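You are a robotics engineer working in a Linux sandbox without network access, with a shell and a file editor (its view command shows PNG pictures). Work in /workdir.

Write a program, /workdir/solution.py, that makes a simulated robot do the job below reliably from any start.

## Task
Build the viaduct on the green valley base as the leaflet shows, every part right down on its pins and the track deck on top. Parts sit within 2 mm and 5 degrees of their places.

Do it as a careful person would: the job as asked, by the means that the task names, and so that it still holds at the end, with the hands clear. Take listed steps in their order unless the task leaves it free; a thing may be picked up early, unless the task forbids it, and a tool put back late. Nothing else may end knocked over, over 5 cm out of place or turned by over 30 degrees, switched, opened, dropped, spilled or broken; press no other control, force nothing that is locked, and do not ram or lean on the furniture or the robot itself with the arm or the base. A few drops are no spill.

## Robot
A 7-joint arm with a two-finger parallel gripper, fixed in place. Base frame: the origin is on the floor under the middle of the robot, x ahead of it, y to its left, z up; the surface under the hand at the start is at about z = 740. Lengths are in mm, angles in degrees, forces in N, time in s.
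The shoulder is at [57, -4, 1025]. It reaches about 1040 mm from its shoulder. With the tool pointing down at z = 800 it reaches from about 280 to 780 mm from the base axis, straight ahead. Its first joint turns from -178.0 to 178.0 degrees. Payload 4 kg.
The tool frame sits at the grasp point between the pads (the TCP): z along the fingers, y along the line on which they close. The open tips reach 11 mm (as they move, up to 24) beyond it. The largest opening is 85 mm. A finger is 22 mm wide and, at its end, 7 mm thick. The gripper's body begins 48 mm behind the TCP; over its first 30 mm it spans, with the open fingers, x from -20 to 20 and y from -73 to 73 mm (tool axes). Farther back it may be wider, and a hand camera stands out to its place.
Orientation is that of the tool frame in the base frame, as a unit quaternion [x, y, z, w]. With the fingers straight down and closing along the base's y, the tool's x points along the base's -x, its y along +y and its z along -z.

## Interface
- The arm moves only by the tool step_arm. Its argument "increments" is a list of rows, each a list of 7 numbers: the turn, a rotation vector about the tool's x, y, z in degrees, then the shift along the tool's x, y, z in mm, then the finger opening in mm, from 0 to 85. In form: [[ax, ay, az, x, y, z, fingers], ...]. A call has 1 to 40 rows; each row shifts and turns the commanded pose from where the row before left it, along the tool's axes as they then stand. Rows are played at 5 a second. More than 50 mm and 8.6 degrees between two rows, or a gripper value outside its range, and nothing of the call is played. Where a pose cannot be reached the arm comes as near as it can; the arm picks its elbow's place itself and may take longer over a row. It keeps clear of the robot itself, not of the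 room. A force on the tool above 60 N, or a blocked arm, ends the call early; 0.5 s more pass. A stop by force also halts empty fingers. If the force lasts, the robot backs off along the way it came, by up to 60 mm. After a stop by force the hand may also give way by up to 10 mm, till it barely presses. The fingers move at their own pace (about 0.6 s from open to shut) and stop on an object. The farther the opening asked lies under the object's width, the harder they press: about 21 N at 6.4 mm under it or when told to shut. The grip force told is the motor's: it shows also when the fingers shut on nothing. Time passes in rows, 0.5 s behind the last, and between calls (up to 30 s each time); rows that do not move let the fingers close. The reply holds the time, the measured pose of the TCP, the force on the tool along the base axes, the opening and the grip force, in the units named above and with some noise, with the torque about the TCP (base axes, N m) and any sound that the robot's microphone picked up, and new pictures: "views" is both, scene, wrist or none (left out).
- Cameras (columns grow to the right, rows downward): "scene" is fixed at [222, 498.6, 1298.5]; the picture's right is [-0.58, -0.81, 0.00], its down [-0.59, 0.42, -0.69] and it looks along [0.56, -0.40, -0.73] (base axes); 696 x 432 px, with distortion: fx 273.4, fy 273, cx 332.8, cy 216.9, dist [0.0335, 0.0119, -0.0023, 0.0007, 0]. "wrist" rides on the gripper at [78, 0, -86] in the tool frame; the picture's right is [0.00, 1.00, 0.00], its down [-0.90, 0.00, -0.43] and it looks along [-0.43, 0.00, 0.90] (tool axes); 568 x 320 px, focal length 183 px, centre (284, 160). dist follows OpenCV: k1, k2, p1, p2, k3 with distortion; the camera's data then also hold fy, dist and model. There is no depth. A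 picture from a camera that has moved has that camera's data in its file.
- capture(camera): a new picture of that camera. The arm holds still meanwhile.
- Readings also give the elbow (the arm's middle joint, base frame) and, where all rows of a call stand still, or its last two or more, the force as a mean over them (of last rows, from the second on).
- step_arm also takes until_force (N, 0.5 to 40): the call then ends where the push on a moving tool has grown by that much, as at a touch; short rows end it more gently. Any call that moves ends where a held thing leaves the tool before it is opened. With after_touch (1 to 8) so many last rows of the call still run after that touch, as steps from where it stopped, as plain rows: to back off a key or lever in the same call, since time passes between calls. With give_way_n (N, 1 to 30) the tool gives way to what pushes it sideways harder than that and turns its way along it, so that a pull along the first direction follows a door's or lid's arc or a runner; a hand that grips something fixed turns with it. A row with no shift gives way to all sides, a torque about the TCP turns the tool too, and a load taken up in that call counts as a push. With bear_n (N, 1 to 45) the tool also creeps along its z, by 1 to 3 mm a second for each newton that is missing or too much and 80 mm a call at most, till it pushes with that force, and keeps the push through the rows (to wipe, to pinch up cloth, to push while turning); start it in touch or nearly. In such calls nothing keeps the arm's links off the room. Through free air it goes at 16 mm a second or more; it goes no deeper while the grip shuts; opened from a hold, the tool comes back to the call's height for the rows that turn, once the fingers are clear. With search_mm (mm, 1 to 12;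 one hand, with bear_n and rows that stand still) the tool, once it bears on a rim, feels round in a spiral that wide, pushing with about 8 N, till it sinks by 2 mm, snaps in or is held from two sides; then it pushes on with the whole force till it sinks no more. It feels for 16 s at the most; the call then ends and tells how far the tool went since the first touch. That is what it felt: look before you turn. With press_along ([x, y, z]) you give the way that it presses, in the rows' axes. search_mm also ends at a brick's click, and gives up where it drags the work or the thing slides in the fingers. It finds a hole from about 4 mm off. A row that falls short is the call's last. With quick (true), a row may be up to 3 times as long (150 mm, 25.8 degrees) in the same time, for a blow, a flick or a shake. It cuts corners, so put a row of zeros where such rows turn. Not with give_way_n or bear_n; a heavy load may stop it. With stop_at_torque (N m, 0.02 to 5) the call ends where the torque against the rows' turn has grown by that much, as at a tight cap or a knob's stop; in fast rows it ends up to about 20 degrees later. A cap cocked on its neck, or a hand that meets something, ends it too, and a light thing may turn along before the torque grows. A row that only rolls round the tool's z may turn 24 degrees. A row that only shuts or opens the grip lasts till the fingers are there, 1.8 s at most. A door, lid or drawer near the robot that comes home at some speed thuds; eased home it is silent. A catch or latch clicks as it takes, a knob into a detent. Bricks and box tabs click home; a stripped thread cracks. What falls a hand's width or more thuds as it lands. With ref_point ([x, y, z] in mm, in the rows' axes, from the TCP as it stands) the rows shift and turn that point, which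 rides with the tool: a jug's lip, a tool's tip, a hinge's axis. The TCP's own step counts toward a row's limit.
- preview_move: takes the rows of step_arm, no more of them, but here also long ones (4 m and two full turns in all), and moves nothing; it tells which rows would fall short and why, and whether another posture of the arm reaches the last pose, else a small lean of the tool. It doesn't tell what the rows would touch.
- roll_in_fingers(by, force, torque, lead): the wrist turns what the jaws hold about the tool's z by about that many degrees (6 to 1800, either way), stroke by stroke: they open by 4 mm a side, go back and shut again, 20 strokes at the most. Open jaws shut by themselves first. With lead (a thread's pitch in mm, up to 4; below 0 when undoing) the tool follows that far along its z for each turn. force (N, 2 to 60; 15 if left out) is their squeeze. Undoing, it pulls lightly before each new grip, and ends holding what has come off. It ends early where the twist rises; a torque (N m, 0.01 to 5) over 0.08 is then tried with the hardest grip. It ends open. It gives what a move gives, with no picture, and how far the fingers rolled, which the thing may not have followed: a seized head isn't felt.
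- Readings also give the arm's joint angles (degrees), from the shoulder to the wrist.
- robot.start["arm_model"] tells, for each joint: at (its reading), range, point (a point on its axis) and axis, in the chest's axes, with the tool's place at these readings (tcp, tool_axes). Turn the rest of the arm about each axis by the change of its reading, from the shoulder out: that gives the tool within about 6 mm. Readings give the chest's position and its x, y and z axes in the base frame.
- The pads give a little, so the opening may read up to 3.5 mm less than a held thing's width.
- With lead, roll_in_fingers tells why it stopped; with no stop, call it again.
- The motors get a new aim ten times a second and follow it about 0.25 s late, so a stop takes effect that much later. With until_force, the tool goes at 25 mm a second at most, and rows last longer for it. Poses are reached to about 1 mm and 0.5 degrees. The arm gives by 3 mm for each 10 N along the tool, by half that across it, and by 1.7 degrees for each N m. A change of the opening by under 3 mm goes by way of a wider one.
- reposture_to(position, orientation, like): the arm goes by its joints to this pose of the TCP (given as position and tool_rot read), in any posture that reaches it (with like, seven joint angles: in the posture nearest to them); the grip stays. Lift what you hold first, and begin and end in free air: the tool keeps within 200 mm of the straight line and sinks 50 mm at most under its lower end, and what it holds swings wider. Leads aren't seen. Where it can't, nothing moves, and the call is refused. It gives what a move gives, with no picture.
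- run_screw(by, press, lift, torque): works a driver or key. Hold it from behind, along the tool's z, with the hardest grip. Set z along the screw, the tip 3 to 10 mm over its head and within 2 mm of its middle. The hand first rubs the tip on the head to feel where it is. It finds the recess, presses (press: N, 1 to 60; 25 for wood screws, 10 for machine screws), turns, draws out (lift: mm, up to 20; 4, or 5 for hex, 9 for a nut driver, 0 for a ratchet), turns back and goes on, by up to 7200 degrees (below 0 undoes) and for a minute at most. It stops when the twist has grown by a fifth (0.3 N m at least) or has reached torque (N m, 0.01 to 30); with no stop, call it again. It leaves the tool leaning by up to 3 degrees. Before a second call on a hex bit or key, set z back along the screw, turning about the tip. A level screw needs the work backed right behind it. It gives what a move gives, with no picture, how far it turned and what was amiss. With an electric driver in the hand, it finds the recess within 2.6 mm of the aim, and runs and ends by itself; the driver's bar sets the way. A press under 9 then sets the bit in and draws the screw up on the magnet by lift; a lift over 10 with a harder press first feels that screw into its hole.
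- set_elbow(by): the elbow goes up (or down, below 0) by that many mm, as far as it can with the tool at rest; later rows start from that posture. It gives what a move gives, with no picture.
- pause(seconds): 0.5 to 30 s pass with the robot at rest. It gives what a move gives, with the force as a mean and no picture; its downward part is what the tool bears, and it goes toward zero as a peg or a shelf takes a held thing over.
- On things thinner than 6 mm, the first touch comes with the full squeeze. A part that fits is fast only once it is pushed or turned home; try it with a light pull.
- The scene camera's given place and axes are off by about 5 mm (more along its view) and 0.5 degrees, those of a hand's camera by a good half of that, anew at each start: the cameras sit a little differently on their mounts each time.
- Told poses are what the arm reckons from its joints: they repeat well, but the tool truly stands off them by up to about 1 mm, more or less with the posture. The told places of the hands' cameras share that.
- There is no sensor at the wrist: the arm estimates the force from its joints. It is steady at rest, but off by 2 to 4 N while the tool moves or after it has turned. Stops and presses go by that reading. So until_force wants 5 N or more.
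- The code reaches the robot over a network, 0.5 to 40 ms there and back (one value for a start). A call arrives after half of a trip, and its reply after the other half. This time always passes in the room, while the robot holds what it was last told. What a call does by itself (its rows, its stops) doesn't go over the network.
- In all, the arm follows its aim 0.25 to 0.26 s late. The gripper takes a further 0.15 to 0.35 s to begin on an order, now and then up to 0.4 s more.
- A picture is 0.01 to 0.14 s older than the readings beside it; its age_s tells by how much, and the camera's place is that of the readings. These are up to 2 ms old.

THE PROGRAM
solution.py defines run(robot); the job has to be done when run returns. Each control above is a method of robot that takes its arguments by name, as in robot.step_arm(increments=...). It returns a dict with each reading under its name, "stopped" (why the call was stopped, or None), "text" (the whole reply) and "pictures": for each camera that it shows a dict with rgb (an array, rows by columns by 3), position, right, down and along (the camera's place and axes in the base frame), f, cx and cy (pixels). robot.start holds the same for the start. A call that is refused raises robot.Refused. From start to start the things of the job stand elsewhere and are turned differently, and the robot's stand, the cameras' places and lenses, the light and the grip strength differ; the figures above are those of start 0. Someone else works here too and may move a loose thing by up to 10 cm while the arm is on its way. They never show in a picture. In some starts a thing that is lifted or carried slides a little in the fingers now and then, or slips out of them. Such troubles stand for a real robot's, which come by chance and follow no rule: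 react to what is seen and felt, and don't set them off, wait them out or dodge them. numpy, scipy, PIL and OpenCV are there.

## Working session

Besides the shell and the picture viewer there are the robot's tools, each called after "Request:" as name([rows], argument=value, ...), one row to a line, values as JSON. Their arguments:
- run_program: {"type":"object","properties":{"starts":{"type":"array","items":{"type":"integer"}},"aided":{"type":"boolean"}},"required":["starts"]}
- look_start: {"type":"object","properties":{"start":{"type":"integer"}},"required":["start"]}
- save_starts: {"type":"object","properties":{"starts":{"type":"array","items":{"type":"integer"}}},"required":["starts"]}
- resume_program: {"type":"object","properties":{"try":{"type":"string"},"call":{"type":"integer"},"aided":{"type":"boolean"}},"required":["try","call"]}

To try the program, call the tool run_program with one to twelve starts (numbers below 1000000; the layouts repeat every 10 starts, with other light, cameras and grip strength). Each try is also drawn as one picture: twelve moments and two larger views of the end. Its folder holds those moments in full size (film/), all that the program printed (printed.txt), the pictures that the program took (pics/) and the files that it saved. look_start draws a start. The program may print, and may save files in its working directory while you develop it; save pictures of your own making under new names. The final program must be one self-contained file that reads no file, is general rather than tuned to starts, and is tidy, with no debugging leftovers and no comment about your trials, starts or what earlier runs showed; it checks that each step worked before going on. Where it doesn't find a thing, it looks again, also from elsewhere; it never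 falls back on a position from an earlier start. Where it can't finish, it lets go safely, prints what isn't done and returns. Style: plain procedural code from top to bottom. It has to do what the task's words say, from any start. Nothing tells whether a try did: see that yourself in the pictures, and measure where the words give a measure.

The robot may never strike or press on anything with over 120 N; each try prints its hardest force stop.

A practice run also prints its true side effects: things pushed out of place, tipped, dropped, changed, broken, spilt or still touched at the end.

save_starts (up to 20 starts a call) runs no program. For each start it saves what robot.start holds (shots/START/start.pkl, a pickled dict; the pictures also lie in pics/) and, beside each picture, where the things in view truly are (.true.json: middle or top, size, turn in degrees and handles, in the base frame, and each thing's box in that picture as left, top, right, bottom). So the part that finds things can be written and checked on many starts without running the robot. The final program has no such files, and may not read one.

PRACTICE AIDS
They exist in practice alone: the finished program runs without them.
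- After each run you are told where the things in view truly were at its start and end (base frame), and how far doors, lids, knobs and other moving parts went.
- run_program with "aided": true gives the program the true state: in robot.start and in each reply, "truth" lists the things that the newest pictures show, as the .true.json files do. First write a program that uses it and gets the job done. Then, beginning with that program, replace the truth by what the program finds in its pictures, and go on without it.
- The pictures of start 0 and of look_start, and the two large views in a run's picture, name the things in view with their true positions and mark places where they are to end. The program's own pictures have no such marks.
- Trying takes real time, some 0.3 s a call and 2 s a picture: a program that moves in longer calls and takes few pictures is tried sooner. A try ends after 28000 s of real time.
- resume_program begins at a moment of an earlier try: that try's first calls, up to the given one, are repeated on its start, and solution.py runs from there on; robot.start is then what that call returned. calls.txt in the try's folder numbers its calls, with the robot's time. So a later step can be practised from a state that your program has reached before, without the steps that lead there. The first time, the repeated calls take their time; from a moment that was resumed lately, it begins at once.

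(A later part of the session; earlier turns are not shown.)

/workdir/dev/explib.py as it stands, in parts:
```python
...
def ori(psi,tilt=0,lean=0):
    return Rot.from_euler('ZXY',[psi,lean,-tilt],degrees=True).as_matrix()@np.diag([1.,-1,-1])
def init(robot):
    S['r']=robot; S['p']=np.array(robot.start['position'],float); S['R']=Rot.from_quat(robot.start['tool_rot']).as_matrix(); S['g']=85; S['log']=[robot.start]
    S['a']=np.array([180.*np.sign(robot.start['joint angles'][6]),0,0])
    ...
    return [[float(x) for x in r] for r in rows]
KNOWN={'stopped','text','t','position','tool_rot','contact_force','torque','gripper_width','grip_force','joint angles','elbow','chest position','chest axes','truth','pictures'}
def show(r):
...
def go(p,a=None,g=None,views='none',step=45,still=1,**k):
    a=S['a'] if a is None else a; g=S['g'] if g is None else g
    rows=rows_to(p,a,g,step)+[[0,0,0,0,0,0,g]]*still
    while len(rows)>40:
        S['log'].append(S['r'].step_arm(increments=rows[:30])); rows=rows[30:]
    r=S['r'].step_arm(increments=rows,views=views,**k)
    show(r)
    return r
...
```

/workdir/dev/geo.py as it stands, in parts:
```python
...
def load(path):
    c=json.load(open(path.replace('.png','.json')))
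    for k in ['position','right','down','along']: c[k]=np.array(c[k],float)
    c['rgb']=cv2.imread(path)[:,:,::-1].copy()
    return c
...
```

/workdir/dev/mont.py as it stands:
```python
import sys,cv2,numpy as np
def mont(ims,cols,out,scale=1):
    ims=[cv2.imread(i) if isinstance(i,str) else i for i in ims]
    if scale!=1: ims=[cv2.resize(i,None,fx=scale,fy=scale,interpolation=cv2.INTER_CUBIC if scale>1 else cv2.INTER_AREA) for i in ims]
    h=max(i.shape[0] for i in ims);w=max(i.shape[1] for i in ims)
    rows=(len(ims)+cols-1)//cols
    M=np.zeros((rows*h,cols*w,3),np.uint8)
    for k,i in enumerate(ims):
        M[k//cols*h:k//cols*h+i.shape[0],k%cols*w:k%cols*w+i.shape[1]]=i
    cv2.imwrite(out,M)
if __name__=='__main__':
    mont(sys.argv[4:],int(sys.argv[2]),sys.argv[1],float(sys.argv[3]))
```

```bash
cd /workdir; sed 's/{"joints allow.*//' runs/004_start0/printed.txt | awk 'NR<=7 || NR%3==0' | cut -c1-170; ls runs/004_start0/pics/*wrist.png | wc -l; python3 dev/mont.py tmp/a.png 3 1 $(ls runs/004_start0/pics/*wrist.png | sed -n 2,22p)
```

```text
1 [480.   0. 930.] [150.   0.   0.] err [ 0.2 -0.7 -0.4] [ 0.   0.1 -0.2] None [-0.2, 1.3, -0.2] 85.1 0.0 [-34, 31, -50, 100, 27, 61, 125] 1.5 
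2 [480.   0. 900.] [90. 10.  0.] err [ 0.5 -0.6 -0.1] [0.1 0.1 0.1] None [-1.4, -1.1, 0.7] 85.1 0.0 [-33, 31, -37, 103, 10, 52, 84] 3.9 
3 [480.   0. 900.] [ 0. 25.  0.] err [0.4 0.3 0.7] [ 0.1 -0.   0.1] None [-0.7, 1.2, 0.2] 85.1 0.0 [3, 14, 4, 129, -6, 12, 6] 7.0 
4 [480.   0. 900.] [ 0. 25.  0.] err [0.3 0.4 0.4] [ 0.1 -0.   0.1] None [-1.7, 0.3, -0.4] 0.0 17.6 [3, 14, 4, 129, -6, 12, 6] 9.4 {'mean force': [-1.33, 0.43, -0.72], "j
5 [480.   0. 900.] [ 0. 25.  0.] err [0.3 0.4 0.4] [ 0.1 -0.   0.1] None [-1.7, 0.0, -0.5] 24.1 0.1 [3, 14, 4, 129, -6, 12, 6] 11.5 {'mean force': [-1.61, 0.42, -0.49], "
6 [480.   0. 900.] [-90.   0.   0.] err [ 0.1 -0.2  0.5] [0. 0. 0.] None [-0.4, 1.7, -1.2] 85.1 0.2 [28, 28, 41, 105, -22, 55, -68] 14.7 
7 [480.   0. 900.] [-90.   0.   0.] err [ 0.1 -0.   0.6] [ 0.   0.  -0.1] None [-0.6, 1.8, -2.1] 85.1 0.1 [28, 28, 41, 105, -22, 55, -68] 15.6 {'mean force': [-0.47, 1.46
9 [485.8 157.9 815. ] [-140.  -25.    0.] err [ 0.3 -0.4  0.2] [-0.   0.2  0.1] None [-1.6, 1.0, -0.4] 85.1 0.0 [30, 32, 24, 128, -92, 24, -65] 19.1 
12 [418.1 163.8 815. ] [-50. -25.   0.] err [-0.1 -0.  -0.4] [0.  0.2 0.1] None [-2.0, 2.5, -1.5] 85.1 0.1 [26, 41, 26, 107, -43, 61, -23] 24.6 
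15 [393.6 116.2 825.1] [11. 12.  0.] err [-0.2  0.2  0.2] [-0.   0.2  0. ] None [0.2, 0.6, -0.4] 85.1 0.1 [32, 22, 15, 134, -17, 13, 8] 29.4 
18 [412.2  96.1 815. ] [ 40. -25.   0.] err [-0.3 -0.3 -0. ] [0.  0.2 0.3] None [-1.1, 2.3, -1.6] 85.1 0.2 [35, 43, 20, 98, -5, 64, 26] 33.6 
21 [479.9  90.2 815. ] [130. -25.   0.] err [ 0.1 -0.2  0.5] [-0.  -0.2 -0. ] None [-0.7, 1.1, 0.1] 85.1 0.1 [39, 34, 13, 118, 39, 29, 67] 38.9 
24 [424.7  30.2 796. ] [ 70. -25.   0.] err [ 0.1 -0.2  0.5] [ 0.1  0.3 -0.1] None [0.4, 0.9, -1.9] 85.1 0.1 [31, 41, 16, 109, 12, 48, 43] 43.8 
27 [397.1  64.  792.7] [  0. -20.   0.] err [0.2 0.5 0.4] [-0.1  0.1  0. ] None [0.0, 3.2, -1.7] 85.1 0.1 [26, 42, 26, 106, -22, 57, 13] 49.0 
30 [401.8  25.8 791.3] [-65. -35.   0.] err [0.8 0.1 0.3] [-0.   0.1  0. ] None [0.1, 1.4, -1.9] 85.1 0.0 [5, 49, 35, 109, -49, 72, -4] 54.1 
33 [383.2 -25.2 791.3] [ 25. -35.   0.] err [ 0.5 -0.4  0.4] [-0.1  0.   0.1] None [0.3, 2.6, 0.4] 85.1 0.2 [20, 49, 22, 99, -3, 66, 27] 59.9 
36 [438.2 -52.4 780. ] [115. -20.   0.] err [0.6 0.2 0.3] [-0.  -0.   0.1] None [0.1, 2.4, 0.1] 85.1 0.1 [20, 36, 18, 128, 37, 14, 73] 65.7 
39 [ 436.4 -152.3  784. ] [110. -25.   0.] err [ 0.2 -0.6  1. ] [ 0.2 -0.1 -0.1] None [-1.0, 0.9, 1.2] 85.1 0.0 [15, 38, 28, 129, 47, 8, 70] 69.6 
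42 [ 385.4 -124.4  791.3] [ 22. -35.   0.] err [ 1.  -0.1 -0.3] [-0.2  0.1 -0.1] None [-0.1, 1.6, 0.2] 85.1 0.2 [9, 50, 26, 98, 0, 64, 35] 75.4 
45 [ 497.  -221.7  791.6] [ 10. -30.   0.] err [ 0.3 -0.1 -0.1] [-0.1  0.1  0. ] None [0.2, -1.4, 0.6] 85.1 0.1 [-6, 61, 27, 66, -7, 81, 38] 79.5 
48 [ 535.  -169.8  784.2] [-90. -20.   0.] err [ 1.  -0.5  0.6] [ 0.1 -0.  -0.1] None [-0.8, 1.2, -2.5] 85.1 0.0 [-9, 55, 39, 85, -50, 72, -26] 85.5 
51 [488.1 -56.  800.9] [0. 0. 0.] err [ 0.4 -0.2  0.4] [0.  0.1 0.1] None [-0.3, 0.2, -0.9] 85.1 0.1 [8, 37, 24, 109, -23, 38, 29] 91.3 
54 [727.2 -94.4 819.1] [-150.  -30.    0.] err [-0.1 -0.3  0.9] [-0.1 -0.3  0.1] None [0.0, 2.9, -1.7] 85.1 0.0 [4, 56, 42, 82, -77, 56, -83] 98.4 
57 [ 669.5 -167.9  801.6] [ 70. -10.   0.] err [32.2 70.6  2.8] [ 41.3  -4.9 138.9] None [-0.5, 0.4, -0.2] 85.1 0.0 [-9, 73, 37, 32, -52, 96, -46] 104.0 
60 [ 727.2 -139.6  819.1] [150. -30.   0.] err [-17.7  10.8   0.6] [ -60.8    2.4 -121.8] None [-1.0, 1.8, -1.9] 85.1 0.1 [-16, 77, 36, 17, -53, 104, -50] 107.8 
25
```

View /workdir/tmp/a.png

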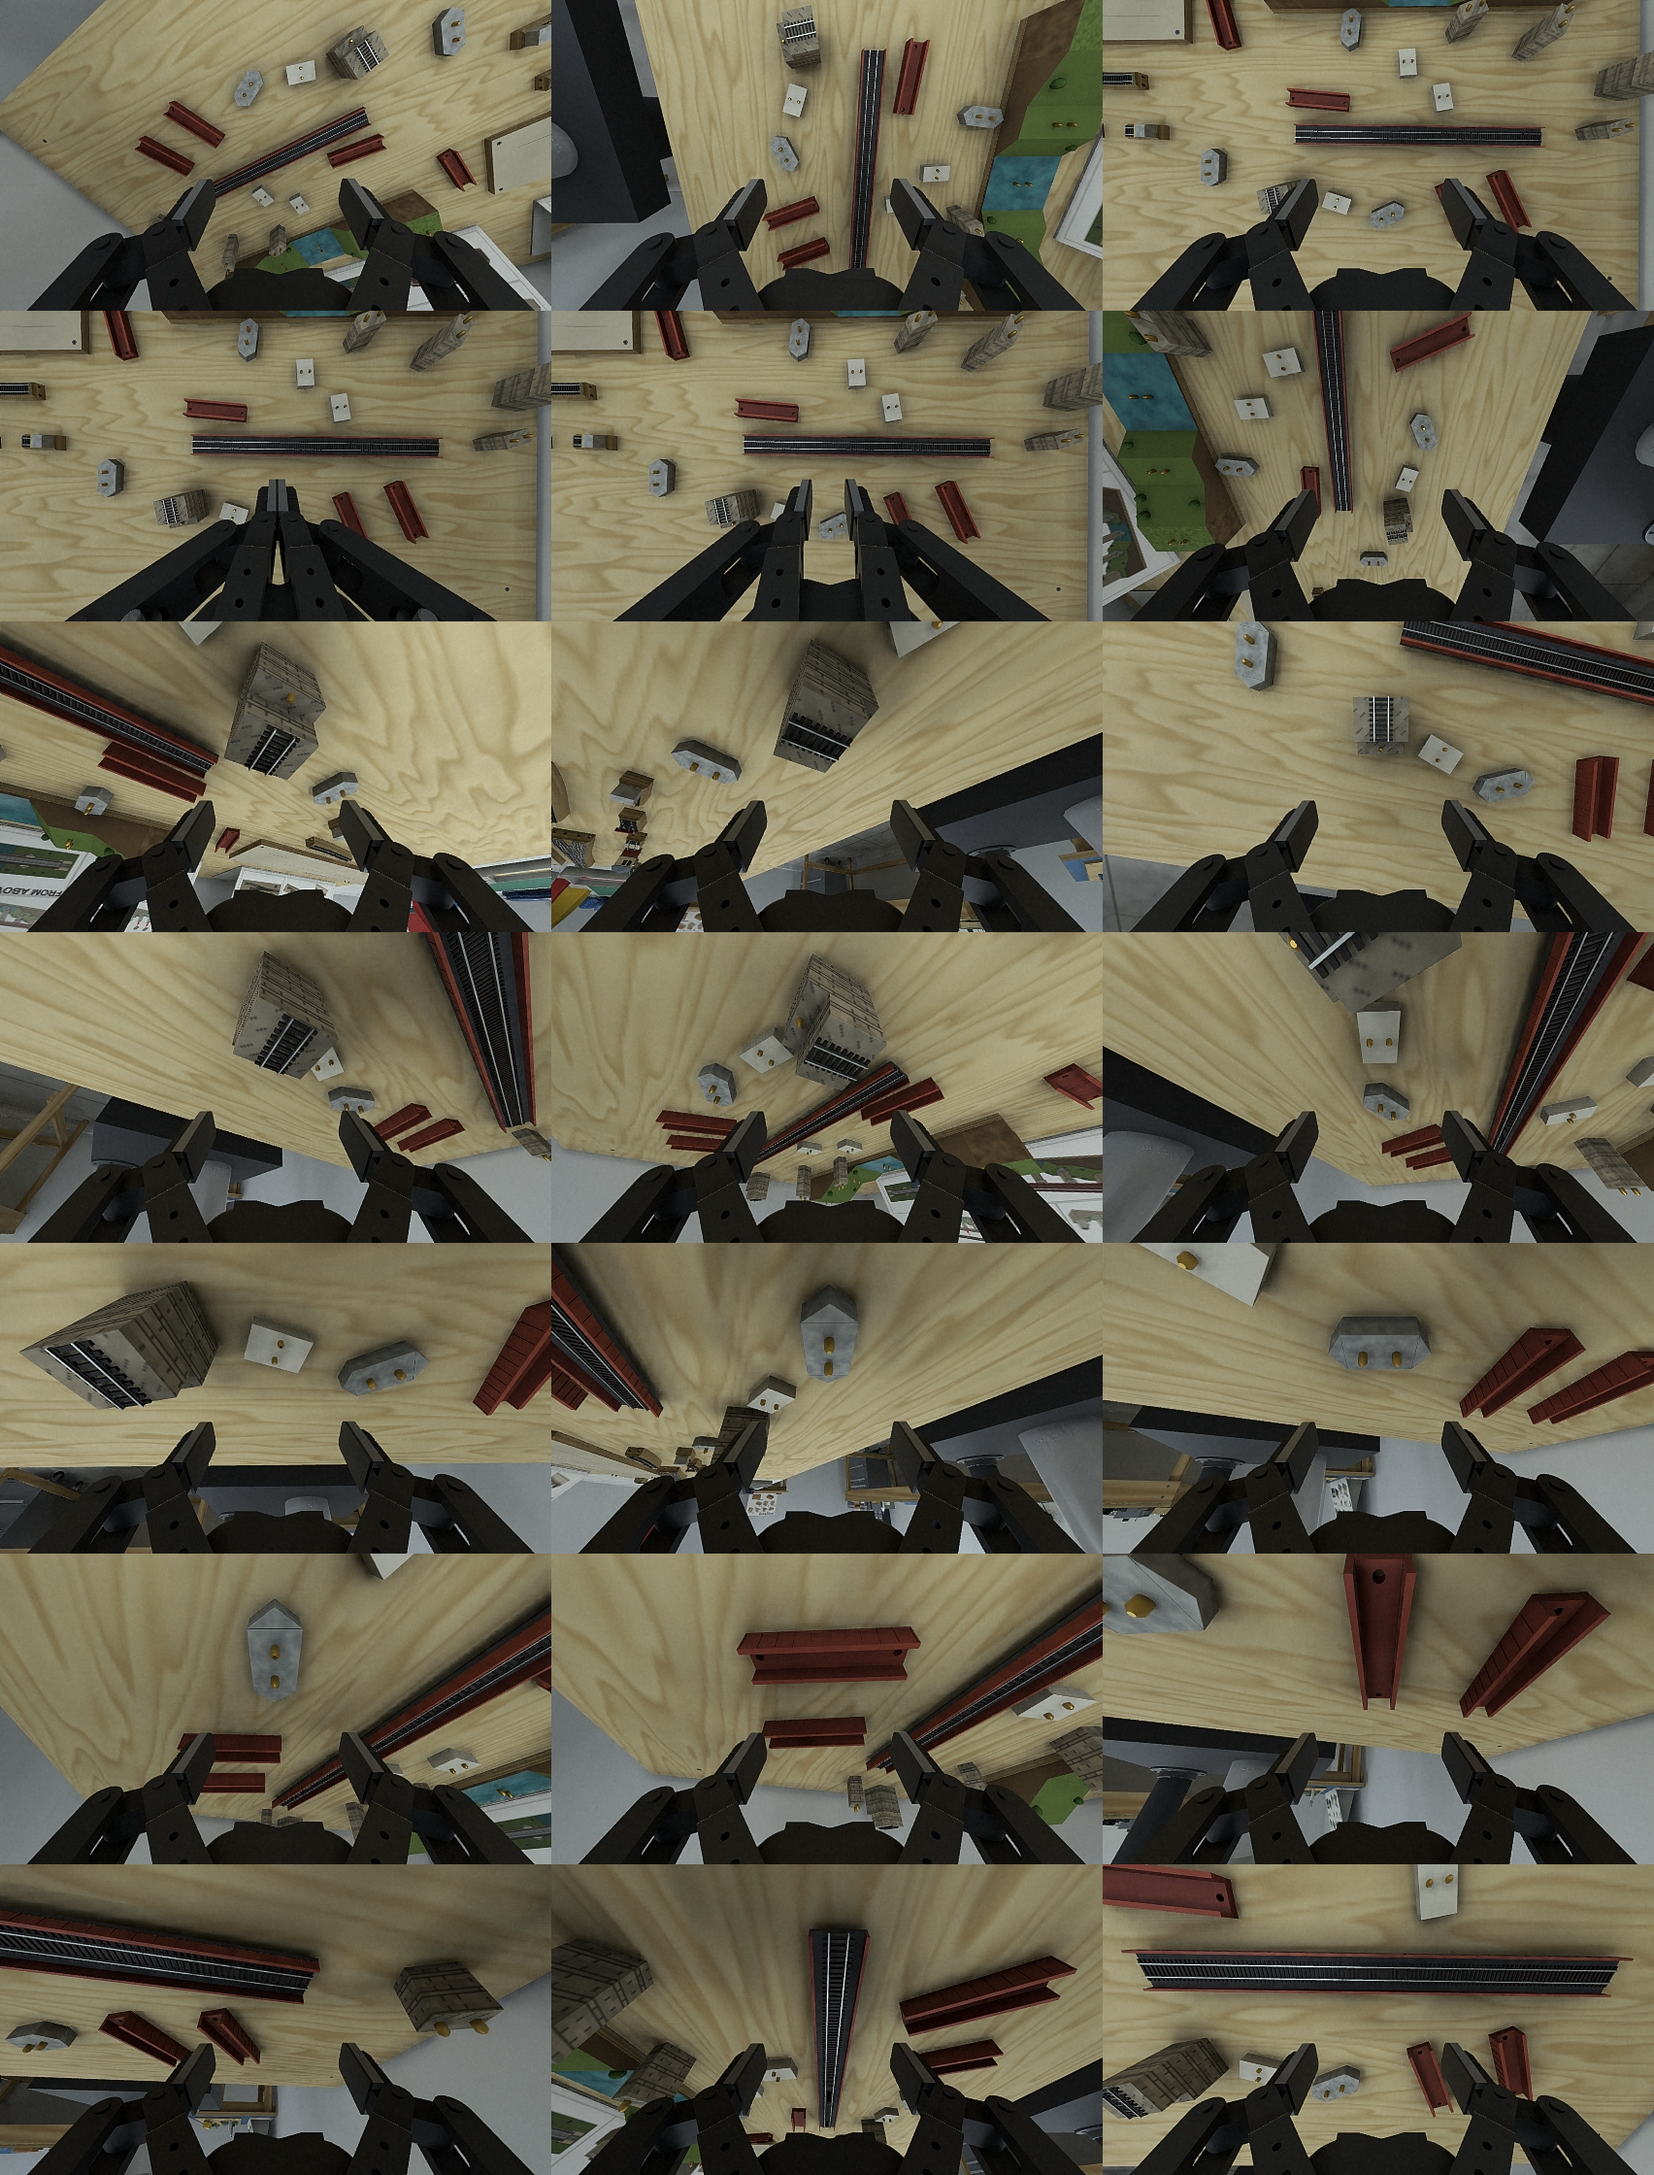

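```bash
cd /workdir/dev; cat > cal0.py <<'E'
import pickle,numpy as np,cv2,sys,time
from scipy.spatial.transform import Rotation as Rot
from scipy.optimize import least_squares
np.set_printoptions(precision=2,suppress=True,linewidth=150)
def views(path):
    out=[]
    for r in pickle.load(open(path,'rb')):
        if 'wrist' in r.get('pictures',{}):
            c=r['pictures']['wrist']; A=np.stack([c['right'],c['down'],c['along']],1); U,_,Vt=np.linalg.svd(A)
            out.append(dict(rgb=c['rgb'],R0=U@Vt,p0=np.array(c['position']),f=c['f'],c=np.array([c['cx'],c['cy']]),r=r))
    return out
def pose(v,x): return v['R0']@Rot.from_rotvec(np.radians(x[:3])).as_matrix(), v['p0']+v['R0']@x[3:6]
def proj(v,P,x):
    R,p=pose(v,x);q=(P-p)@R
    return q[...,:2]/np.maximum(q[...,2:],1)*(v['f']+x[7])+v['c']+x[8:10]
def back(v,uv,x,z=None):
    R,p=pose(v,x);d=np.c_[(uv-v['c']-x[8:10])/(v['f']+x[7]),np.ones(len(uv))]@R.T
    return p+d*(((740+x[6] if z is None else z)-p[2])/d[:,2])[:,None]
def wood(v):
    L=np.log(cv2.GaussianBlur(v['rgb'].astype('f'),(0,0),1)+4)
    a=L[...,0]-L[...,1];b=L[...,1]-L[...,2]
    return (a>0.02)&(a<.3)&(b>.22)&(L[...,1]>np.log(75))
def match(V,x):
    X,Y=np.meshgrid(np.arange(250,850.),np.arange(-400,450.),indexing='ij');G=np.stack([X,Y,X*0+740+x[6]],-1)
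    O=[]
    for v in V:
        uv=proj(v,G,x).astype('f');g=np.log(v['rgb'].astype('f')@np.array([.2,.4,.4],'f')+4)
        im=cv2.remap(g,uv[...,0],uv[...,1],cv2.INTER_CUBIC);im=cv2.GaussianBlur(im,(0,0),1.2)-cv2.GaussianBlur(im,(0,0),5)
        m=cv2.remap(wood(v).astype('u1'),uv[...,0],uv[...,1],cv2.INTER_NEAREST)
        D=np.linalg.norm(G-v['p0'],axis=-1); m&=(D*D/(v['p0'][2]-740)<520)
        O.append((im,cv2.erode(m,np.ones((55,55)),borderValue=0)))
    M=[]
    for i in range(len(V)):
        for j in range(i):
            both=(O[i][1]&O[j][1])[::20,::20];A=[];B=[];W=[]
            for a,b in np.argwhere(both)*20:
                if min(a,b)<30 or a>569 or b>819: continue
                t=O[i][0][a-20:a+21,b-20:b+21];s=O[j][0][a-29:a+30,b-29:b+30]
                C=cv2.matchTemplate(s,t,cv2.TM_CCOEFF_NORMED);k,l=np.unravel_index(C.argmax(),C.shape)
                if C[k,l]<.75 or min(k,l)==0 or max(k,l)==18: continue
                c=C[k-1:k+2,l-1:l+2];g=np.array([c[2,1]-c[0,1],c[1,2]-c[1,0]])/2;h=(c[2,2]+c[0,0]-c[0,2]-c[2,0])/4
                H=-np.array([[c[2,1]+c[0,1]-2*c[1,1],h],[h,c[1,2]+c[1,0]-2*c[1,1]]])
                if np.linalg.eigvalsh(H)[0]<.004: continue
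                d=np.linalg.solve(H,g)+[k-9,l-9]
                A.append(G[a,b]);B.append(G[a,b]+[*d,0]);W.append(np.linalg.cholesky(H/.15))
            if A: M.append((i,j,proj(V[i],np.array(A),x),proj(V[j],np.array(B),x),np.array(W)))
    return M
if __name__=='__main__':
    V=views('../runs/004_start0/log.pkl')
    for v in V[:24:4]:
        Rt=Rot.from_quat(v['r']['tool_rot']).as_matrix();print((v['p0']-v['r']['position'])@Rt,Rot.from_matrix(Rt.T@v['R0']).as_euler('ZXY',degrees=True))
    x=np.zeros(10)
    for it in range(2):
        M=match(V,x);print(len(M),sum(len(m[2]) for m in M))
        for nfree,per in ((7,0),(10,0),(10,1)):
            def res(y):
                x=np.r_[y[:nfree],np.zeros(10-nfree)];o=y[nfree:].reshape(-1,6) if per else np.zeros((len(V),6))
                xs=[x+np.r_[k,0,0,0,0] for k in o]
                return np.concatenate([np.einsum('ni,nij->nj',(back(V[i],a,xs[i])-back(V[j],b,xs[j]))[:,:2],W).ravel() for i,j,a,b,W in M]+[(o*[5,5,5,1,1,1]).ravel()])
            s=least_squares(res,np.r_[x[:nfree],np.zeros(6*len(V)*per)],loss='soft_l1',f_scale=.3,max_nfev=12);print(s.x[:nfree],np.median(abs(s.fun)))
        x=s.x[:10]
    print(s.x[10:].reshape(-1,6).std(0))
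    pickle.dump(s.x,open('../tmp/cal0.pkl','wb'))
E
time python3 cal0.py
```

```text
[ 77.57   0.03 -85.95] [ 89.92 -25.58  -0.02]
[ 78.13   0.08 -85.63] [ 90.06 -25.5    0.1 ]
[ 78.39  -0.18 -85.99] [ 89.89 -25.51  -0.04]
[ 78.12   0.49 -85.73] [ 90.01 -25.51   0.14]
[ 77.75   0.4  -85.62] [ 90.   -25.5    0.08]
[ 78.07  -0.67 -85.4 ] [ 90.   -25.57  -0.01]
68 400
[-0.37 -0.04  0.46 -0.27  4.27  1.31 -0.8 ] 0.11157524476973424
[-0.22 -0.11  0.45 -0.17  4.33  0.24 -0.64  1.27 -0.24 -0.44] 0.09878986978452223
[-0.63 -0.16  0.41  0.17  1.99  0.3  -1.16  0.66 -0.17 -0.73] 0.09999202444774286
131 885
[-0.37 -0.09  0.45  0.01  4.45  1.38 -0.68] 0.12910461105969312
[-0.23 -0.13  0.45  0.01  4.43  0.53 -0.6   0.97 -0.17 -0.43] 0.11794462356236748
[-0.1  -0.13  0.48 -0.28  4.86  0.66 -0.39  0.24 -0.3  -0.56] 0.050627431007645884
[0.02 0.03 0.02 0.17 0.14 0.13]
real	0m30.046s
user	0m33.408s
sys	0m0.431s
```

```bash
cd /workdir/dev; cat > m0.py <<'E'
from cal0 import *
from mont import mont
V=views('../runs/004_start0/log.pkl');y=pickle.load(open('../tmp/cal0.pkl','rb'))
XS=[y[:10]+np.r_[k,0,0,0,0] for k in y[10:].reshape(-1,6)];Z=740+y[6]
def prism(poly,z0,z1):
    E=[];n=len(poly)
    for i in range(n):
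        a,b=poly[i],poly[(i+1)%n];E+=[([*a,z0],[*b,z0]),([*a,z1],[*b,z1]),([*a,z0],[*a,z1])]
    return E
def box(x0,x1,y0,y1,z0,z1): return prism([(x0,y0),(x1,y0),(x1,y1),(x0,y1)],z0,z1)
def pin(x,y,z0,z1): return [([x,y,z0],[x,y,z1])]
def crop(i,E,c,yaw,focus,half,k=6,draw=True):
    R=Rot.from_euler('z',yaw,degrees=True).as_matrix();T=lambda P:np.array(P,float)@R.T+[*c,Z]
    u=proj(V[i],T(focus),XS[i]);k=220/half
    A=np.array([[k,0,220-k*u[0]],[0,k,220-k*u[1]]])
    im=cv2.warpAffine(V[i]['rgb'][:,:,::-1],A,(440,440),flags=cv2.INTER_CUBIC);im=(255*(im/255*1.3).clip(0,1)**.7).astype('u1')
    if draw:
      for e in E:
        q=proj(V[i],T(e),XS[i])@A[:,:2].T+A[:,2]
        for w in q: cv2.circle(im,tuple((w*16).astype(int)),24,(255,255,0),-1,cv2.LINE_AA,4)
    return im[::-1,::-1].copy()
if __name__=='__main__':
    AB=box(-20,20,-19,19,0,36)+box(-6,20,-19,19,36,59)+pin(-12,0,36,44)
    FT=prism([(-13,-20),(0,-28),(13,-20),(13,20),(0,28),(-13,20)],0,12)+pin(0,9,12,22)+pin(0,-9,12,22)
    CP=box(-12,12,-19,19,0,9)+pin(6,0,9,17)+pin(-6,0,9,17)
    GI=box(-44.5,44.5,-11.5,11.5,0,16)+box(-44.5,44.5,-8.5,8.5,4,16)+pin(39,0,4,4)+pin(-39,0,4,4)
    DK=box(-180,180,-14.5,14.5,0,17)
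    PI=box(-9,9,-16,16,0,48)+pin(0,9,48,58)+pin(0,-9,48,58)
    o=[crop(i,AB,(449,127),11,(0,0,38),80) for i in (7,11,10)]+[crop(i,CP,(437,64),-19,(0,0,8),40) for i in (12,)]+[crop(i,FT,(418,-9),-155,(0,0,8),56) for i in (14,15)]+[crop(18,GI,(421,-110),22,(38,0,8),50),crop(17,GI,(421,-110),22,(30,0,8),50)]+[crop(i,DK,(535,-56),-91,(175,0,8),45) for i in (20,19)]+[crop(11,DK,(535,-56),-91,(-175,0,8),35),crop(22,PI,(688,-117),-159,(0,0,35),70)]
    mont(o,4,'../tmp/a.png')
E
python3 m0.py
```

```text
(no output)
```

View /workdir/tmp/a.png

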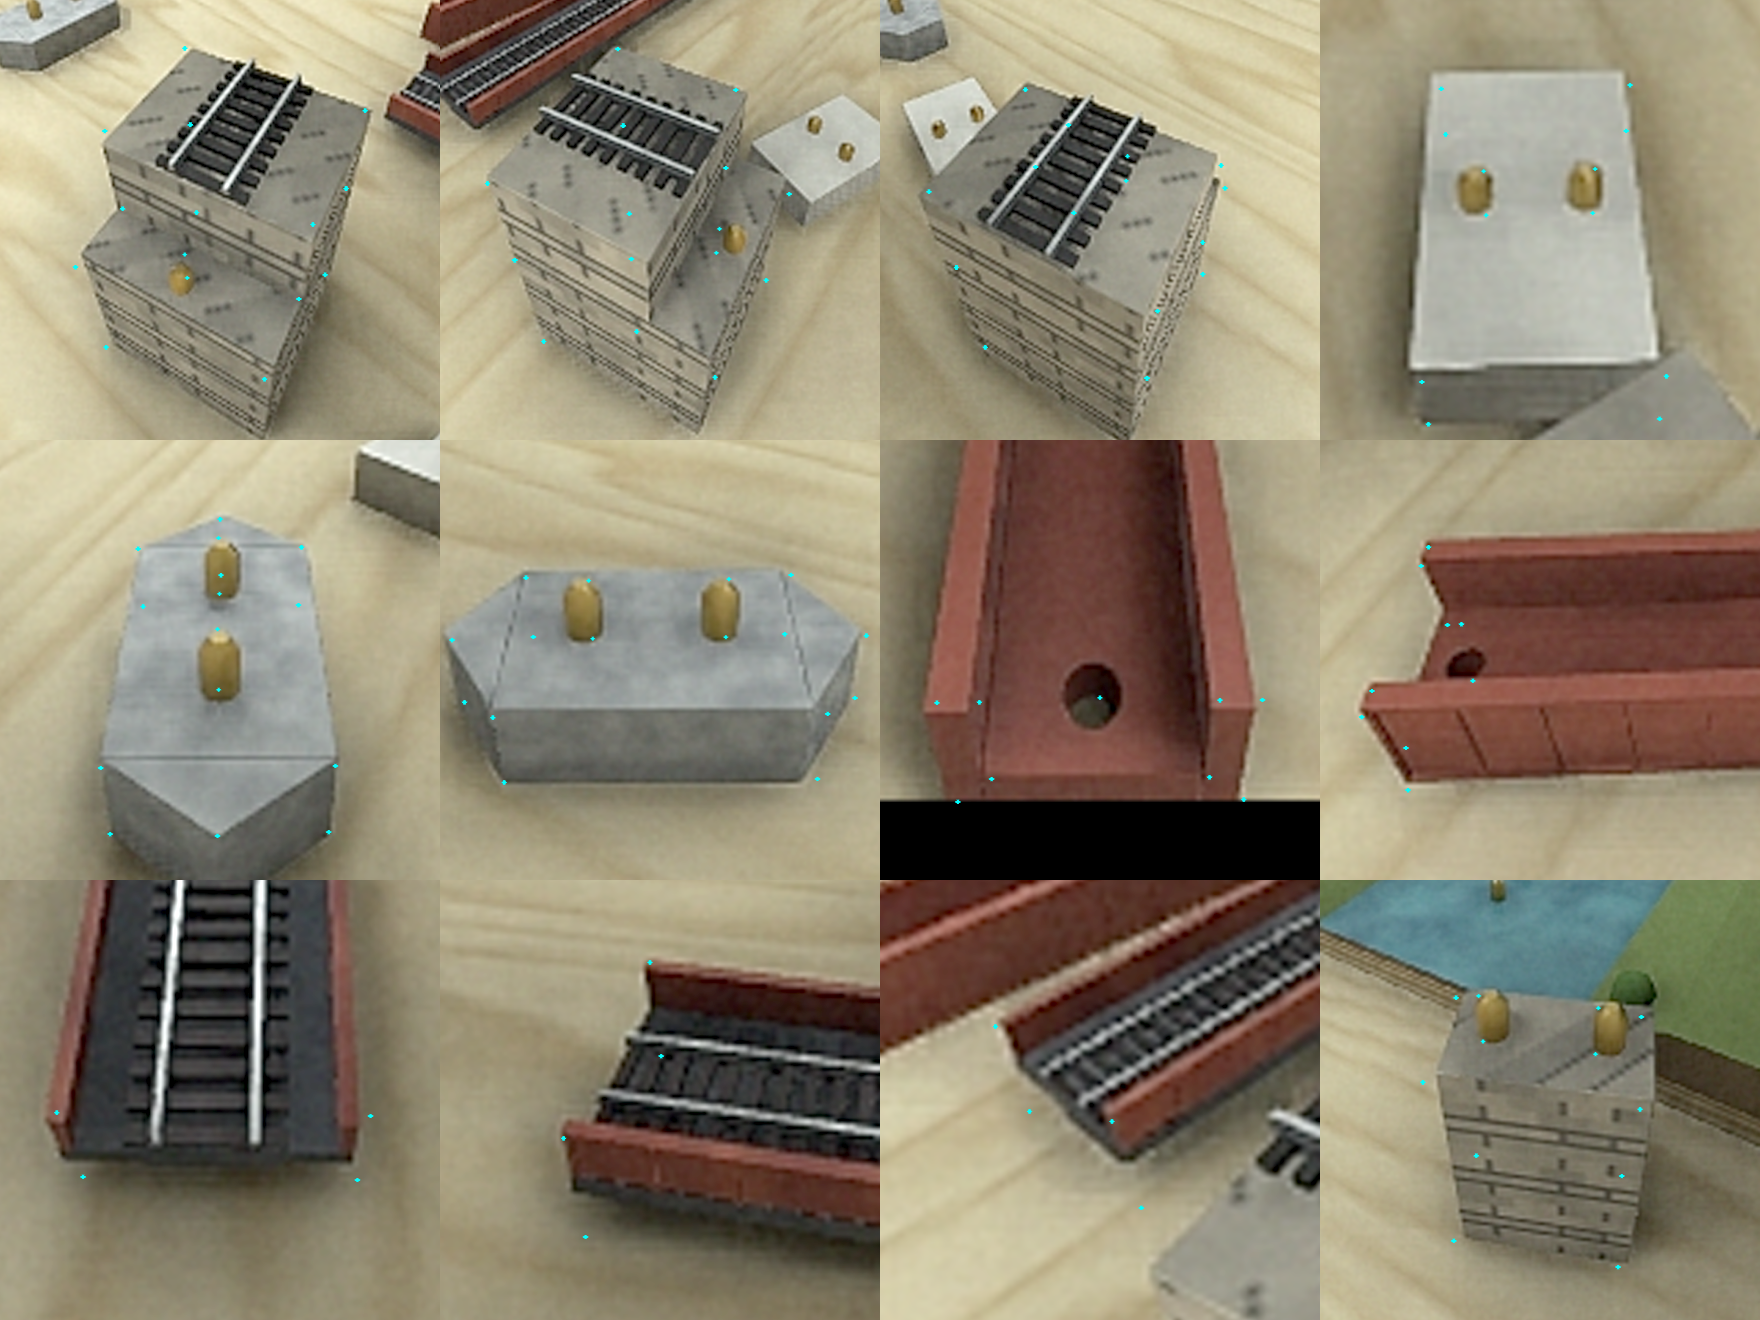

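```bash
cd /workdir/dev; cat > fit0.py <<'E'
from m0 import *
import itertools
from scipy.spatial import ConvexHull
def mk(v,x):
    R,p=pose(v,x);return dict(R=R,p=p,f=v['f']+x[7],c=v['c']+x[8:10],img=v['rgb'].astype('f'),rgb=v['rgb'])
W=[mk(v,x) for v,x in zip(V,XS)]
W3=[mk(v,y[:10]) for v in views('../runs/003_start0/log.pkl')]
def project(v,P):
    q=(P-v['p'])@v['R'];return q[...,:2]/np.maximum(q[...,2:],1)*v['f']+v['c']
def solid(P,round_=False):
    P=np.array(P,float);eq=ConvexHull(P).equations
    _,i=np.unique(eq.round(4)+0,axis=0,return_index=True);return dict(v=P,pl=eq[np.sort(i)],round=round_)
def blk(x0,x1,y0,y1,z0,z1): return list(itertools.product((x0,x1),(y0,y1),(z0,z1)))
def pn(x,y,z,h,r,cone=3,tip=1):
    a=np.arange(8)*np.pi/4
    return [(x+q*np.cos(t),y+q*np.sin(t),z+k) for q,k in ((r,0),(r,h-cone),(tip,h)) for t in a]
def inside(S,P): return np.any([(P@s['pl'][:,:3].T+s['pl'][:,3]).max(1)<0 for s in S],0)
def chunks(pts,L=7):
    S=[solid(p,len(p)==24) for p in pts];out=[];off=0
    for s in S:
        on=abs(s['v']@s['pl'][:,:3].T+s['pl'][:,3])<1e-3
        for i,j in itertools.combinations(range(len(s['pl'])),2):
            k=np.flatnonzero(on[:,i]&on[:,j])
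            if len(k)<2: continue
            a,b=s['v'][k[:2]];n=int(np.ceil(np.linalg.norm(a-b)/L));n1,n2=s['pl'][i,:3],s['pl'][j,:3]
            for t in range(n):
                m=a+(b-a)*(t+.5)/n;q=inside(S,m+.1*np.array([n1-2*n2,n2-2*n1,n1+n2])); qq=inside([o for o in S if o is not s],m+.1*np.array([n1-2*n2,n2-2*n1,n1+n2])) if len(S)>1 else [0,0,0]
                if (qq[0] or qq[1]) and not qq[2]: continue
                out.append((off+k[0],off+k[1],(t+.5)/n,.5/n,*n1,*n2,s['round']))
        off+=len(s['v'])
    return S,np.array(out,float)
def hidden(S,P,eye):
    h=np.zeros(len(P),bool)
    for s in S:
        a=P@s['pl'][:,:3].T+s['pl'][:,3]+.15;b=eye@s['pl'][:,:3].T+s['pl'][:,3]+.15
        t=a/np.where(abs(a-b)<1e-9,1e-9,a-b)
        h|=np.where(a>b,t,0).max(1).clip(0)<np.where(a<=b,t,1).min(1).clip(None,1)
    return h
def xf(q): return Rot.from_euler('z',q[2],degrees=True).as_matrix(),np.array([q[0],q[1],Z])
def geom(fn,q,C):
    Vv=np.concatenate([np.array(p,float) for p in fn(*q[3:])]);a=Vv[C[:,0].astype(int)];b=Vv[C[:,1].astype(int)]
    return a+(b-a)*C[:,2:3],(b-a)*C[:,3:4]
def fit(fn,q,vs,wl=.5,rng=(3,2,1.5,1.2),name='',L=7):
    q=np.array(q,float);q0=q.copy()
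    for r in rng:
        S,C=chunks(fn(*q[3:]),L);R,t=xf(q);m,h=geom(fn,q,C);obs=[]
        for v in vs:
            eye=(v['p']-t)@R;f1=((eye-m)*C[:,4:7]).sum(1)>0;f2=((eye-m)*C[:,7:10]).sum(1)>0
            u=project(v,m@R.T+t);d=project(v,(m+h)@R.T+t)-u;l=np.linalg.norm(d,axis=1)+1e-6
            ok=np.where(C[:,10]>0,f1^f2,f1|f2)&~hidden(S,m,eye)&(u[:,0]>6)&(u[:,0]<561)&(u[:,1]>6)&((u[:,1]<178)|((abs(u[:,0]-284)<55)&(u[:,1]<265)))
            i=np.flatnonzero(ok)
            if not len(i): continue
            n=np.c_[-d[i,1],d[i,0]]/l[i,None];s=np.arange(-r-3,r+3.01,.25)
            G=(u[i,None,None]+n[:,None,None]*s[None,:,None,None]+d[i,None,None]*np.linspace(-.8,.8,7)[None,None,:,None]).astype('f')
            P=cv2.remap(v['img'],G[...,0].reshape(len(i),-1),G[...,1].reshape(len(i),-1),cv2.INTER_CUBIC).reshape(len(i),len(s),7,3).mean(2)
            from scipy.ndimage import gaussian_filter1d as gf
            g=gf(P,2.5,axis=1,order=1)*4;mu=gf(P,8,axis=1)+5;mn=np.linalg.norm(mu,axis=2);par=(g*mu).sum(2)/mn
            resp=np.sqrt((g*g).sum(2)*9-(9-wl*wl)*par*par)/mn.mean(1,keepdims=True)
            pk=(resp>=np.roll(resp,1,1))&(resp>np.roll(resp,-1,1))&(abs(s)<=r)
            sc=resp*pk*np.exp(-.5*(s/r)**2);k=sc.argmax(1);a=np.arange(len(i));good=sc[a,k]>.01;k=k.clip(1,len(s)-2)
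            o=s[k]+.25*.5*(resp[a,k-1]-resp[a,k+1])/(resp[a,k-1]-2*resp[a,k]+resp[a,k+1]-1e-9)
            w=good*np.sqrt(l[i].clip(0,5)/3)*resp[a,k]/(resp[a,k]+.04)
            obs.append((v,i,n,(u[i]*n).sum(1)+np.where(good,o,0),w))
        def res(q):
            R,t=xf(q);m,_=geom(fn,q,C)
            return np.concatenate([w*((project(v,m[i]@R.T+t)*n).sum(1)-o) for v,i,n,o,w in obs]+[.03*(q-q0)])
        s=least_squares(res,q,loss='cauchy',f_scale=.25,diff_step=1e-6);q=s.x
    print(name,q,len(s.fun),np.median(abs(s.fun)).round(3))
    return q
if __name__=='__main__':
    near=lambda c:[v for v in W+W3 if np.linalg.norm(v['p']-[*c,750])<230]
    for wl in (.3,1):
        fit(lambda a,b,s,h,H,px,ph,pr:[blk(-a,a,-b,b,0,h),blk(s,a,-b,b,h,H),pn(px,0,h,ph,pr,2)],[449,127,11,20,19,-7,40,58,-14,7,2],near((449,127)),wl,name='abut a b s h H px ph pr')
        for c in [(418,-9,-155),(691,41,82)]:
            fit(lambda a,b,t,h,py,ph,pr:[[(x,y,z) for z in (0,h) for x,y in [(-a,-b),(0,-t),(a,-b),(a,b),(0,t),(-a,b)]],pn(0,py,h,ph,pr),pn(0,-py,h,ph,pr)],[*c,13,20,28,13,9,9,2.5],near(c[:2]),wl,name='foot a b t h py ph pr')
        for c in [(437,64,-19),(591,-92,100)]:
            fit(lambda a,b,h,px,ph,pr:[blk(-a,a,-b,b,0,h),pn(px,0,h,ph,pr,2),pn(-px,0,h,ph,pr,2)],[*c,12,19,10,6,7,2],near(c[:2]),wl,name='cap a b h px ph pr')
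        for c,h in [((688,-117,-159),49),((540,-313,-162),37),((664,-215,65),61)]:
            fit(lambda a,b,h,py,ph,pr:[blk(-a,a,-b,b,0,h),pn(0,py,h,ph,pr),pn(0,-py,h,ph,pr)],[*c,9,16,h,9,9,2.5],near(c[:2]),wl,name='pier')
        for c in [(421,-110,22),(438,-189,24),(588,90,84)]:
            fit(lambda a,b,i,f,h:[blk(-a,a,-b,b,0,f),blk(-a,a,i,b,f,h),blk(-a,a,-b,-i,f,h)],[*c,44.5,11.5,8.5,7,16],near(c[:2]),wl,name='girder a b i f h')
        fit(lambda a,b,i,k,f,h:[blk(-a,a,-b,b,k,f),blk(-a,a,i,b,f,h),blk(-a,a,-b,-i,f,h)],[535,-56,-91,180,14.5,13,6,9,17],near((535,-156)),wl,name='deck a b i k f h')
E
time python3 fit0.py; python3 -c "
from fit0 import *
o=[]
for v in (W3[1],W3[0]):
  Y,Zz=np.meshgrid(np.arange(170,-290,-.25),np.arange(70,-10,-.25))
  u=project(v,np.stack([Y*0+721.5,Y,Zz+Z],-1)).astype('f');im=cv2.remap(v['rgb'][:,:,::-1],u[...,0],u[...,1],cv2.INTER_CUBIC);im=(255*(im/255*1.5).clip(0,1)**.7).astype('u1')
  for k in range(0,70,10): im[(70-k)*4,::8]=255
  for k in range(-220,221,20): im[::8,(228+k)*4]=255;cv2.putText(im,str(k),((228+k)*4,315),0,.4,(0,0,255))
  o.append(im)
mont(o,1,'../tmp/a.png')
"
```

```text
abut a b s h H px ph pr [450.36 126.17  10.72  19.91  18.96  -9.42  39.76  58.8  -15.98   5.19   1.96] 454 0.162
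foot a b t h py ph pr [ 418.85   -9.8  -155.64   12.93   18.9    27.88   13.78    9.02    8.43    2.38] 570 0.119
foot a b t h py ph pr [692.23  39.98  82.43  13.    18.85  27.85  14.3    9.1    7.75   2.28] 126 0.138
cap a b h px ph pr [437.87  63.54 -18.68  11.99  18.89  11.87   6.04   4.86   1.91] 409 0.088
cap a b h px ph pr [591.4  -92.67  99.56  13.09  19.    12.27   7.19   4.9    1.96] 196 0.093
pier [ 688.75 -118.4  -158.96    8.98   16.     49.97    9.03    8.45    2.41] 392 0.121
pier [ 539.95 -314.35 -161.87    8.91   15.9    37.6     8.97    8.07    2.38] 73 0.058
pier [ 664.44 -215.74   64.47    8.95   15.91   61.8     9.03    8.13    2.53] 104 0.123
girder a b i f h [ 421.81 -110.32   21.88   44.17   11.6     8.57    5.8    15.79] 507 0.236
girder a b i f h [ 438.13 -190.02   23.83   44.35   11.63    8.45    5.89   15.81] 465 0.133
girder a b i f h [588.16  89.02  84.    44.43   9.98   9.92   5.71  17.85] 354 0.157
deck a b i k f h [535.23 -57.5  -91.35 179.18  14.6   12.31   7.09  10.71  17.08] 1023 0.18
abut a b s h H px ph pr [450.36 126.15  10.75  19.92  18.95  -9.41  39.86  58.81 -15.92   4.36   2.09] 452 0.195
foot a b t h py ph pr [ 418.87   -9.84 -155.72   12.94   18.94   27.99   13.76    9.01    8.42    2.46] 571 0.111
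foot a b t h py ph pr [692.29  40.01  82.4   12.91  18.87  27.88  14.26   9.32   7.35   2.  ] 126 0.097
cap a b h px ph pr [437.87  63.54 -18.67  11.96  18.88  11.85   6.03   5.04   1.98] 409 0.091
cap a b h px ph pr [591.38 -92.75  99.43  13.03  18.94  12.21   5.99   4.2    1.13] 203 0.137
pier [ 688.74 -118.39 -158.94    8.99   15.98   49.96    9.03    8.44    2.48] 392 0.119
pier [ 539.97 -314.33 -161.85    8.89   15.92   37.61    8.96    8.13    2.42] 73 0.062
pier [ 664.43 -215.76   64.41    8.95   15.88   61.81    9.01    8.2     2.61] 104 0.144
girder a b i f h [ 421.81 -110.32   21.84   44.21   11.63    8.58    5.76   15.79] 507 0.234
girder a b i f h [ 438.12 -190.02   23.83   44.37   11.65    8.47    5.85   15.83] 465 0.126
girder a b i f h [589.74  88.79  84.01  44.41  11.59   8.47   5.68  16.03] 264 0.118
deck a b i k f h [535.22 -60.89 -91.37 175.91  14.61  12.59   7.11  17.    16.98] 1010 0.173
real	0m6.897s
user	0m7.123s
sys	0m0.176s
```

View /workdir/tmp/a.png

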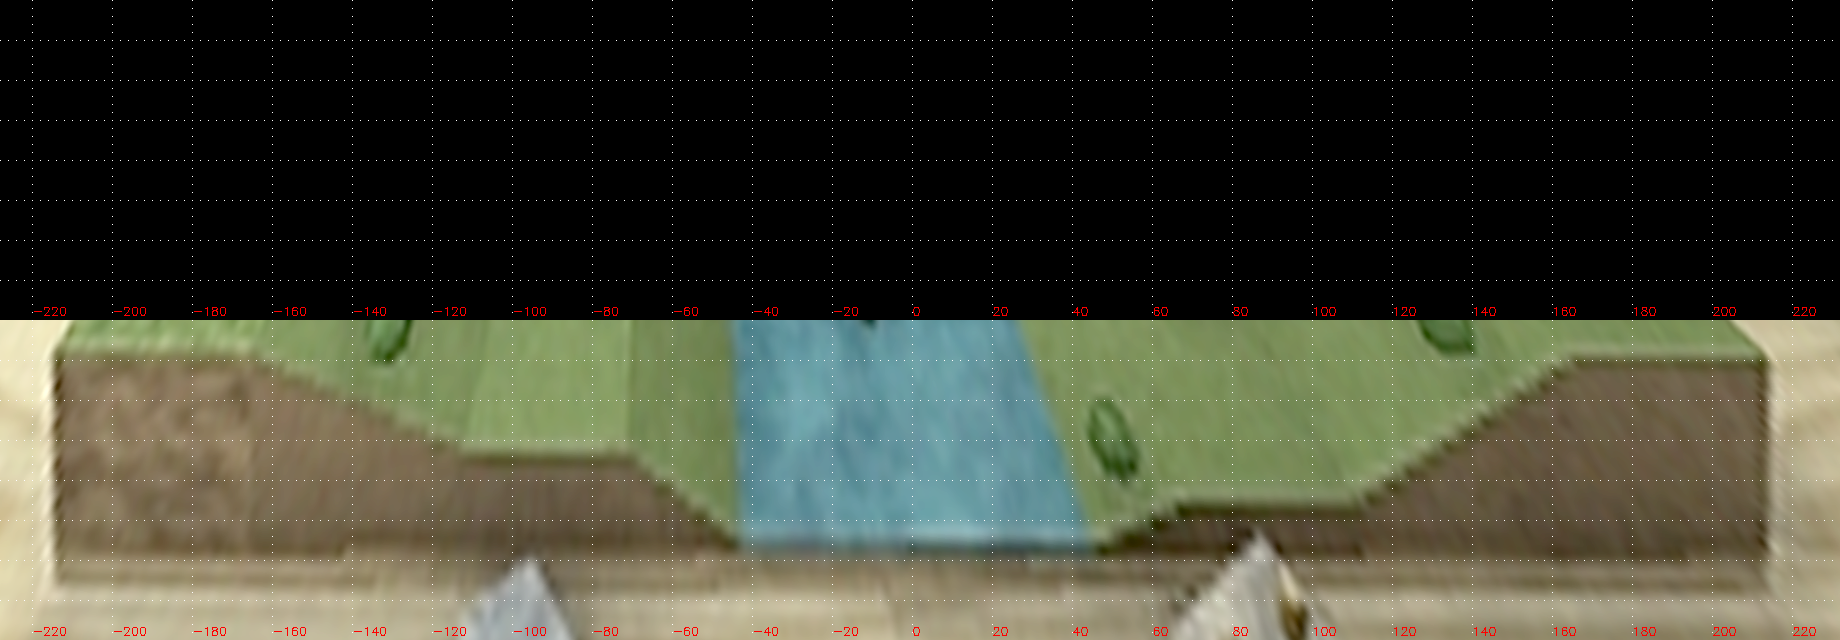

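```bash
cd /workdir/dev; cat > fitb.py <<'E'
from fit0 import *
def base(w,L,a,b,c,d,h0,h1,h2,h3,p1,p2,ph):
    X=[-L,-a,-b,-c,-d,d,c,b,a,L];H=[h3,h3,h2,h2,h0,h0,h1,h1,h3,h3]
    S=[[(X[j],y,z) for j in (i,i+1) for y in (-w,w) for z in (0,H[j])] for i in range(9)]
    return S+[pn(x,y,h,ph,2.5) for x,h in ((-p2,h3),(-p1,h2),(0,h0),(p1,h1),(p2,h3)) for y in (-9,9)]
for wl in (.3,1):
  for vs in (W3[:1]+W3[4:],W3[:1]+W3[4:]+[W[i] for i in (2,6,22,23,24)]):
    fit(base,[766,-58,-89.5,48,215,165,110,70,45,10,22,34,58,90,190,8],vs,wl,rng=(4,3,2,1.5,1.2),L=10)
E
python3 fitb.py
```

```text
 [770.46 -57.73 -90.01  47.99 215.64 167.42 110.24  71.33  42.04  12.05  23.76  35.95  60.25  90.17 191.94   6.53] 2069 0.144
 [770.52 -57.68 -90.07  47.82 215.62 166.75 110.19  62.81  41.92  12.41  24.16  29.4   60.29  90.58 191.94   6.09] 2687 0.169
 [770.6  -57.96 -89.98  48.05 216.23 166.68 110.21  71.6   42.19  12.01  23.3   35.95  59.49  90.33 192.54   4.16] 2099 0.131
 [770.46 -57.99 -89.93  47.9  216.44 166.5  109.81  61.28  42.12  12.47  23.93  28.28  59.27  90.15 192.66   5.86] 2768 0.137
```

```bash
cd /workdir; sed -i "s/'truth','pictures'}/'truth','pictures',\"joints allow a turn about the tool's z of\"}/" dev/explib.py; cat dev/explib.py > solution.py; cat >> solution.py <<'E'
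Z=739.6
def sync(r):
    S['p']=np.array(r['position'],float)
def tcp(c,z,psi,tilt,gap=2):
    R=ori(psi,tilt);t=np.radians(tilt)
    p=np.array([*c,0.])-R@[0,0,17.];p[2]=z+gap+24*np.cos(t)+11*abs(np.sin(t));return p
def pick(c,psi,tilt,w,gap=2):
    p=tcp(c,Z,psi,tilt,gap)
    go([*S['p'][:2],900]);go([*p[:2],900],[psi,tilt],w+20);go(p+[0,0,20]);go(p,step=10,views='wrist');go(p,g=0,still=4,views='wrist');go([*p[:2],900],views='wrist');return p
def under(p,psi,tilt):
    go([480,300,1050],[60,50]);go([290,430,1210],[100,115],views='scene');go([290,430,1210],[125,125],views='scene');go([480,300,1050],[60,50]);go([*p[:2],900],[psi,tilt],views='wrist')
def touch(p,f=8,**k):
    r=go(p,step=2,until_force=f,still=0,**k)
    if r['stopped']: sync(r)
    go(S['p'],still=2,views='wrist')
def run(robot):
    init(robot)
    go([350,60,900],[0,0],g=26);go([350,60,772]);touch([350,60,758],6);go([350,60,772],g=60,still=3);touch([350,60,750],6);go([350,60,800],g=85,still=3,views='wrist')
    p=pick((418.85,-9.8),-65.6,20,26)
    under(p,-65.6,20)
    q=tcp((770.5,-57.8),Z+12,0,20)
    go([650,-58,900],[0,20]);go([*q[:2],880],views='wrist')
    for d in [(0,0),(1,0),(-1,0),(0,1),(0,-1),(0,2),(0,-2),(2,0),(-2,0),(0,3),(0,0)]:
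        go(q+[*d,12],still=2);touch(q+[*d,-4]);
        if d==(0,3): go(S['p']+[0,0,12],step=4,views='wrist')
        else: go(S['p']+[0,0,12],step=4)
    touch(q+[0,0,-6],15);go(S['p'],g=45,still=4,views='wrist');go([*q[:2],880],views='wrist');go([600,0,900])
    p=pick((450.36,126.17),-79.3,20,40,25)
    under(p,-79.3,20)
    q=tcp((770.5,132.2),Z+60,0,20,25)
    go([650,132,920],[0,20]);go([*q[:2],900],views='wrist');go(q+[0,0,12],still=2,views='wrist');touch(q+[0,0,-4]);go(S['p'],g=60,still=4,views='wrist');go([*q[:2],930],views='wrist');go([600,0,930])
    for c,psi,w in [((421.8,-110.3),21.9,23),((535.2,-57),88.65,29)]:
        p=pick(c,psi,0,w,2 if w==23 else 5)
        if w==23: under(p,psi,0)
        else:
            go([480,100,1050],[88,0]);go([480,200,1080],[88,60]);go([355,370,1120],[100,100],views='scene');go([320,400,1090],[110,110],views='scene');go([480,200,1080],[88,60]);go([480,100,1050],[88,0]);go([*p[:2],900],[psi,0],views='wrist')
        go(p+[0,0,15]);touch(p-[0,0,2]);go(S['p'],g=50,still=4);go([*p[:2],900])
    pickle.dump(S['log'],open('log.pkl','wb'))
    print(' '*3000)
E
```

```text
(no output)
```

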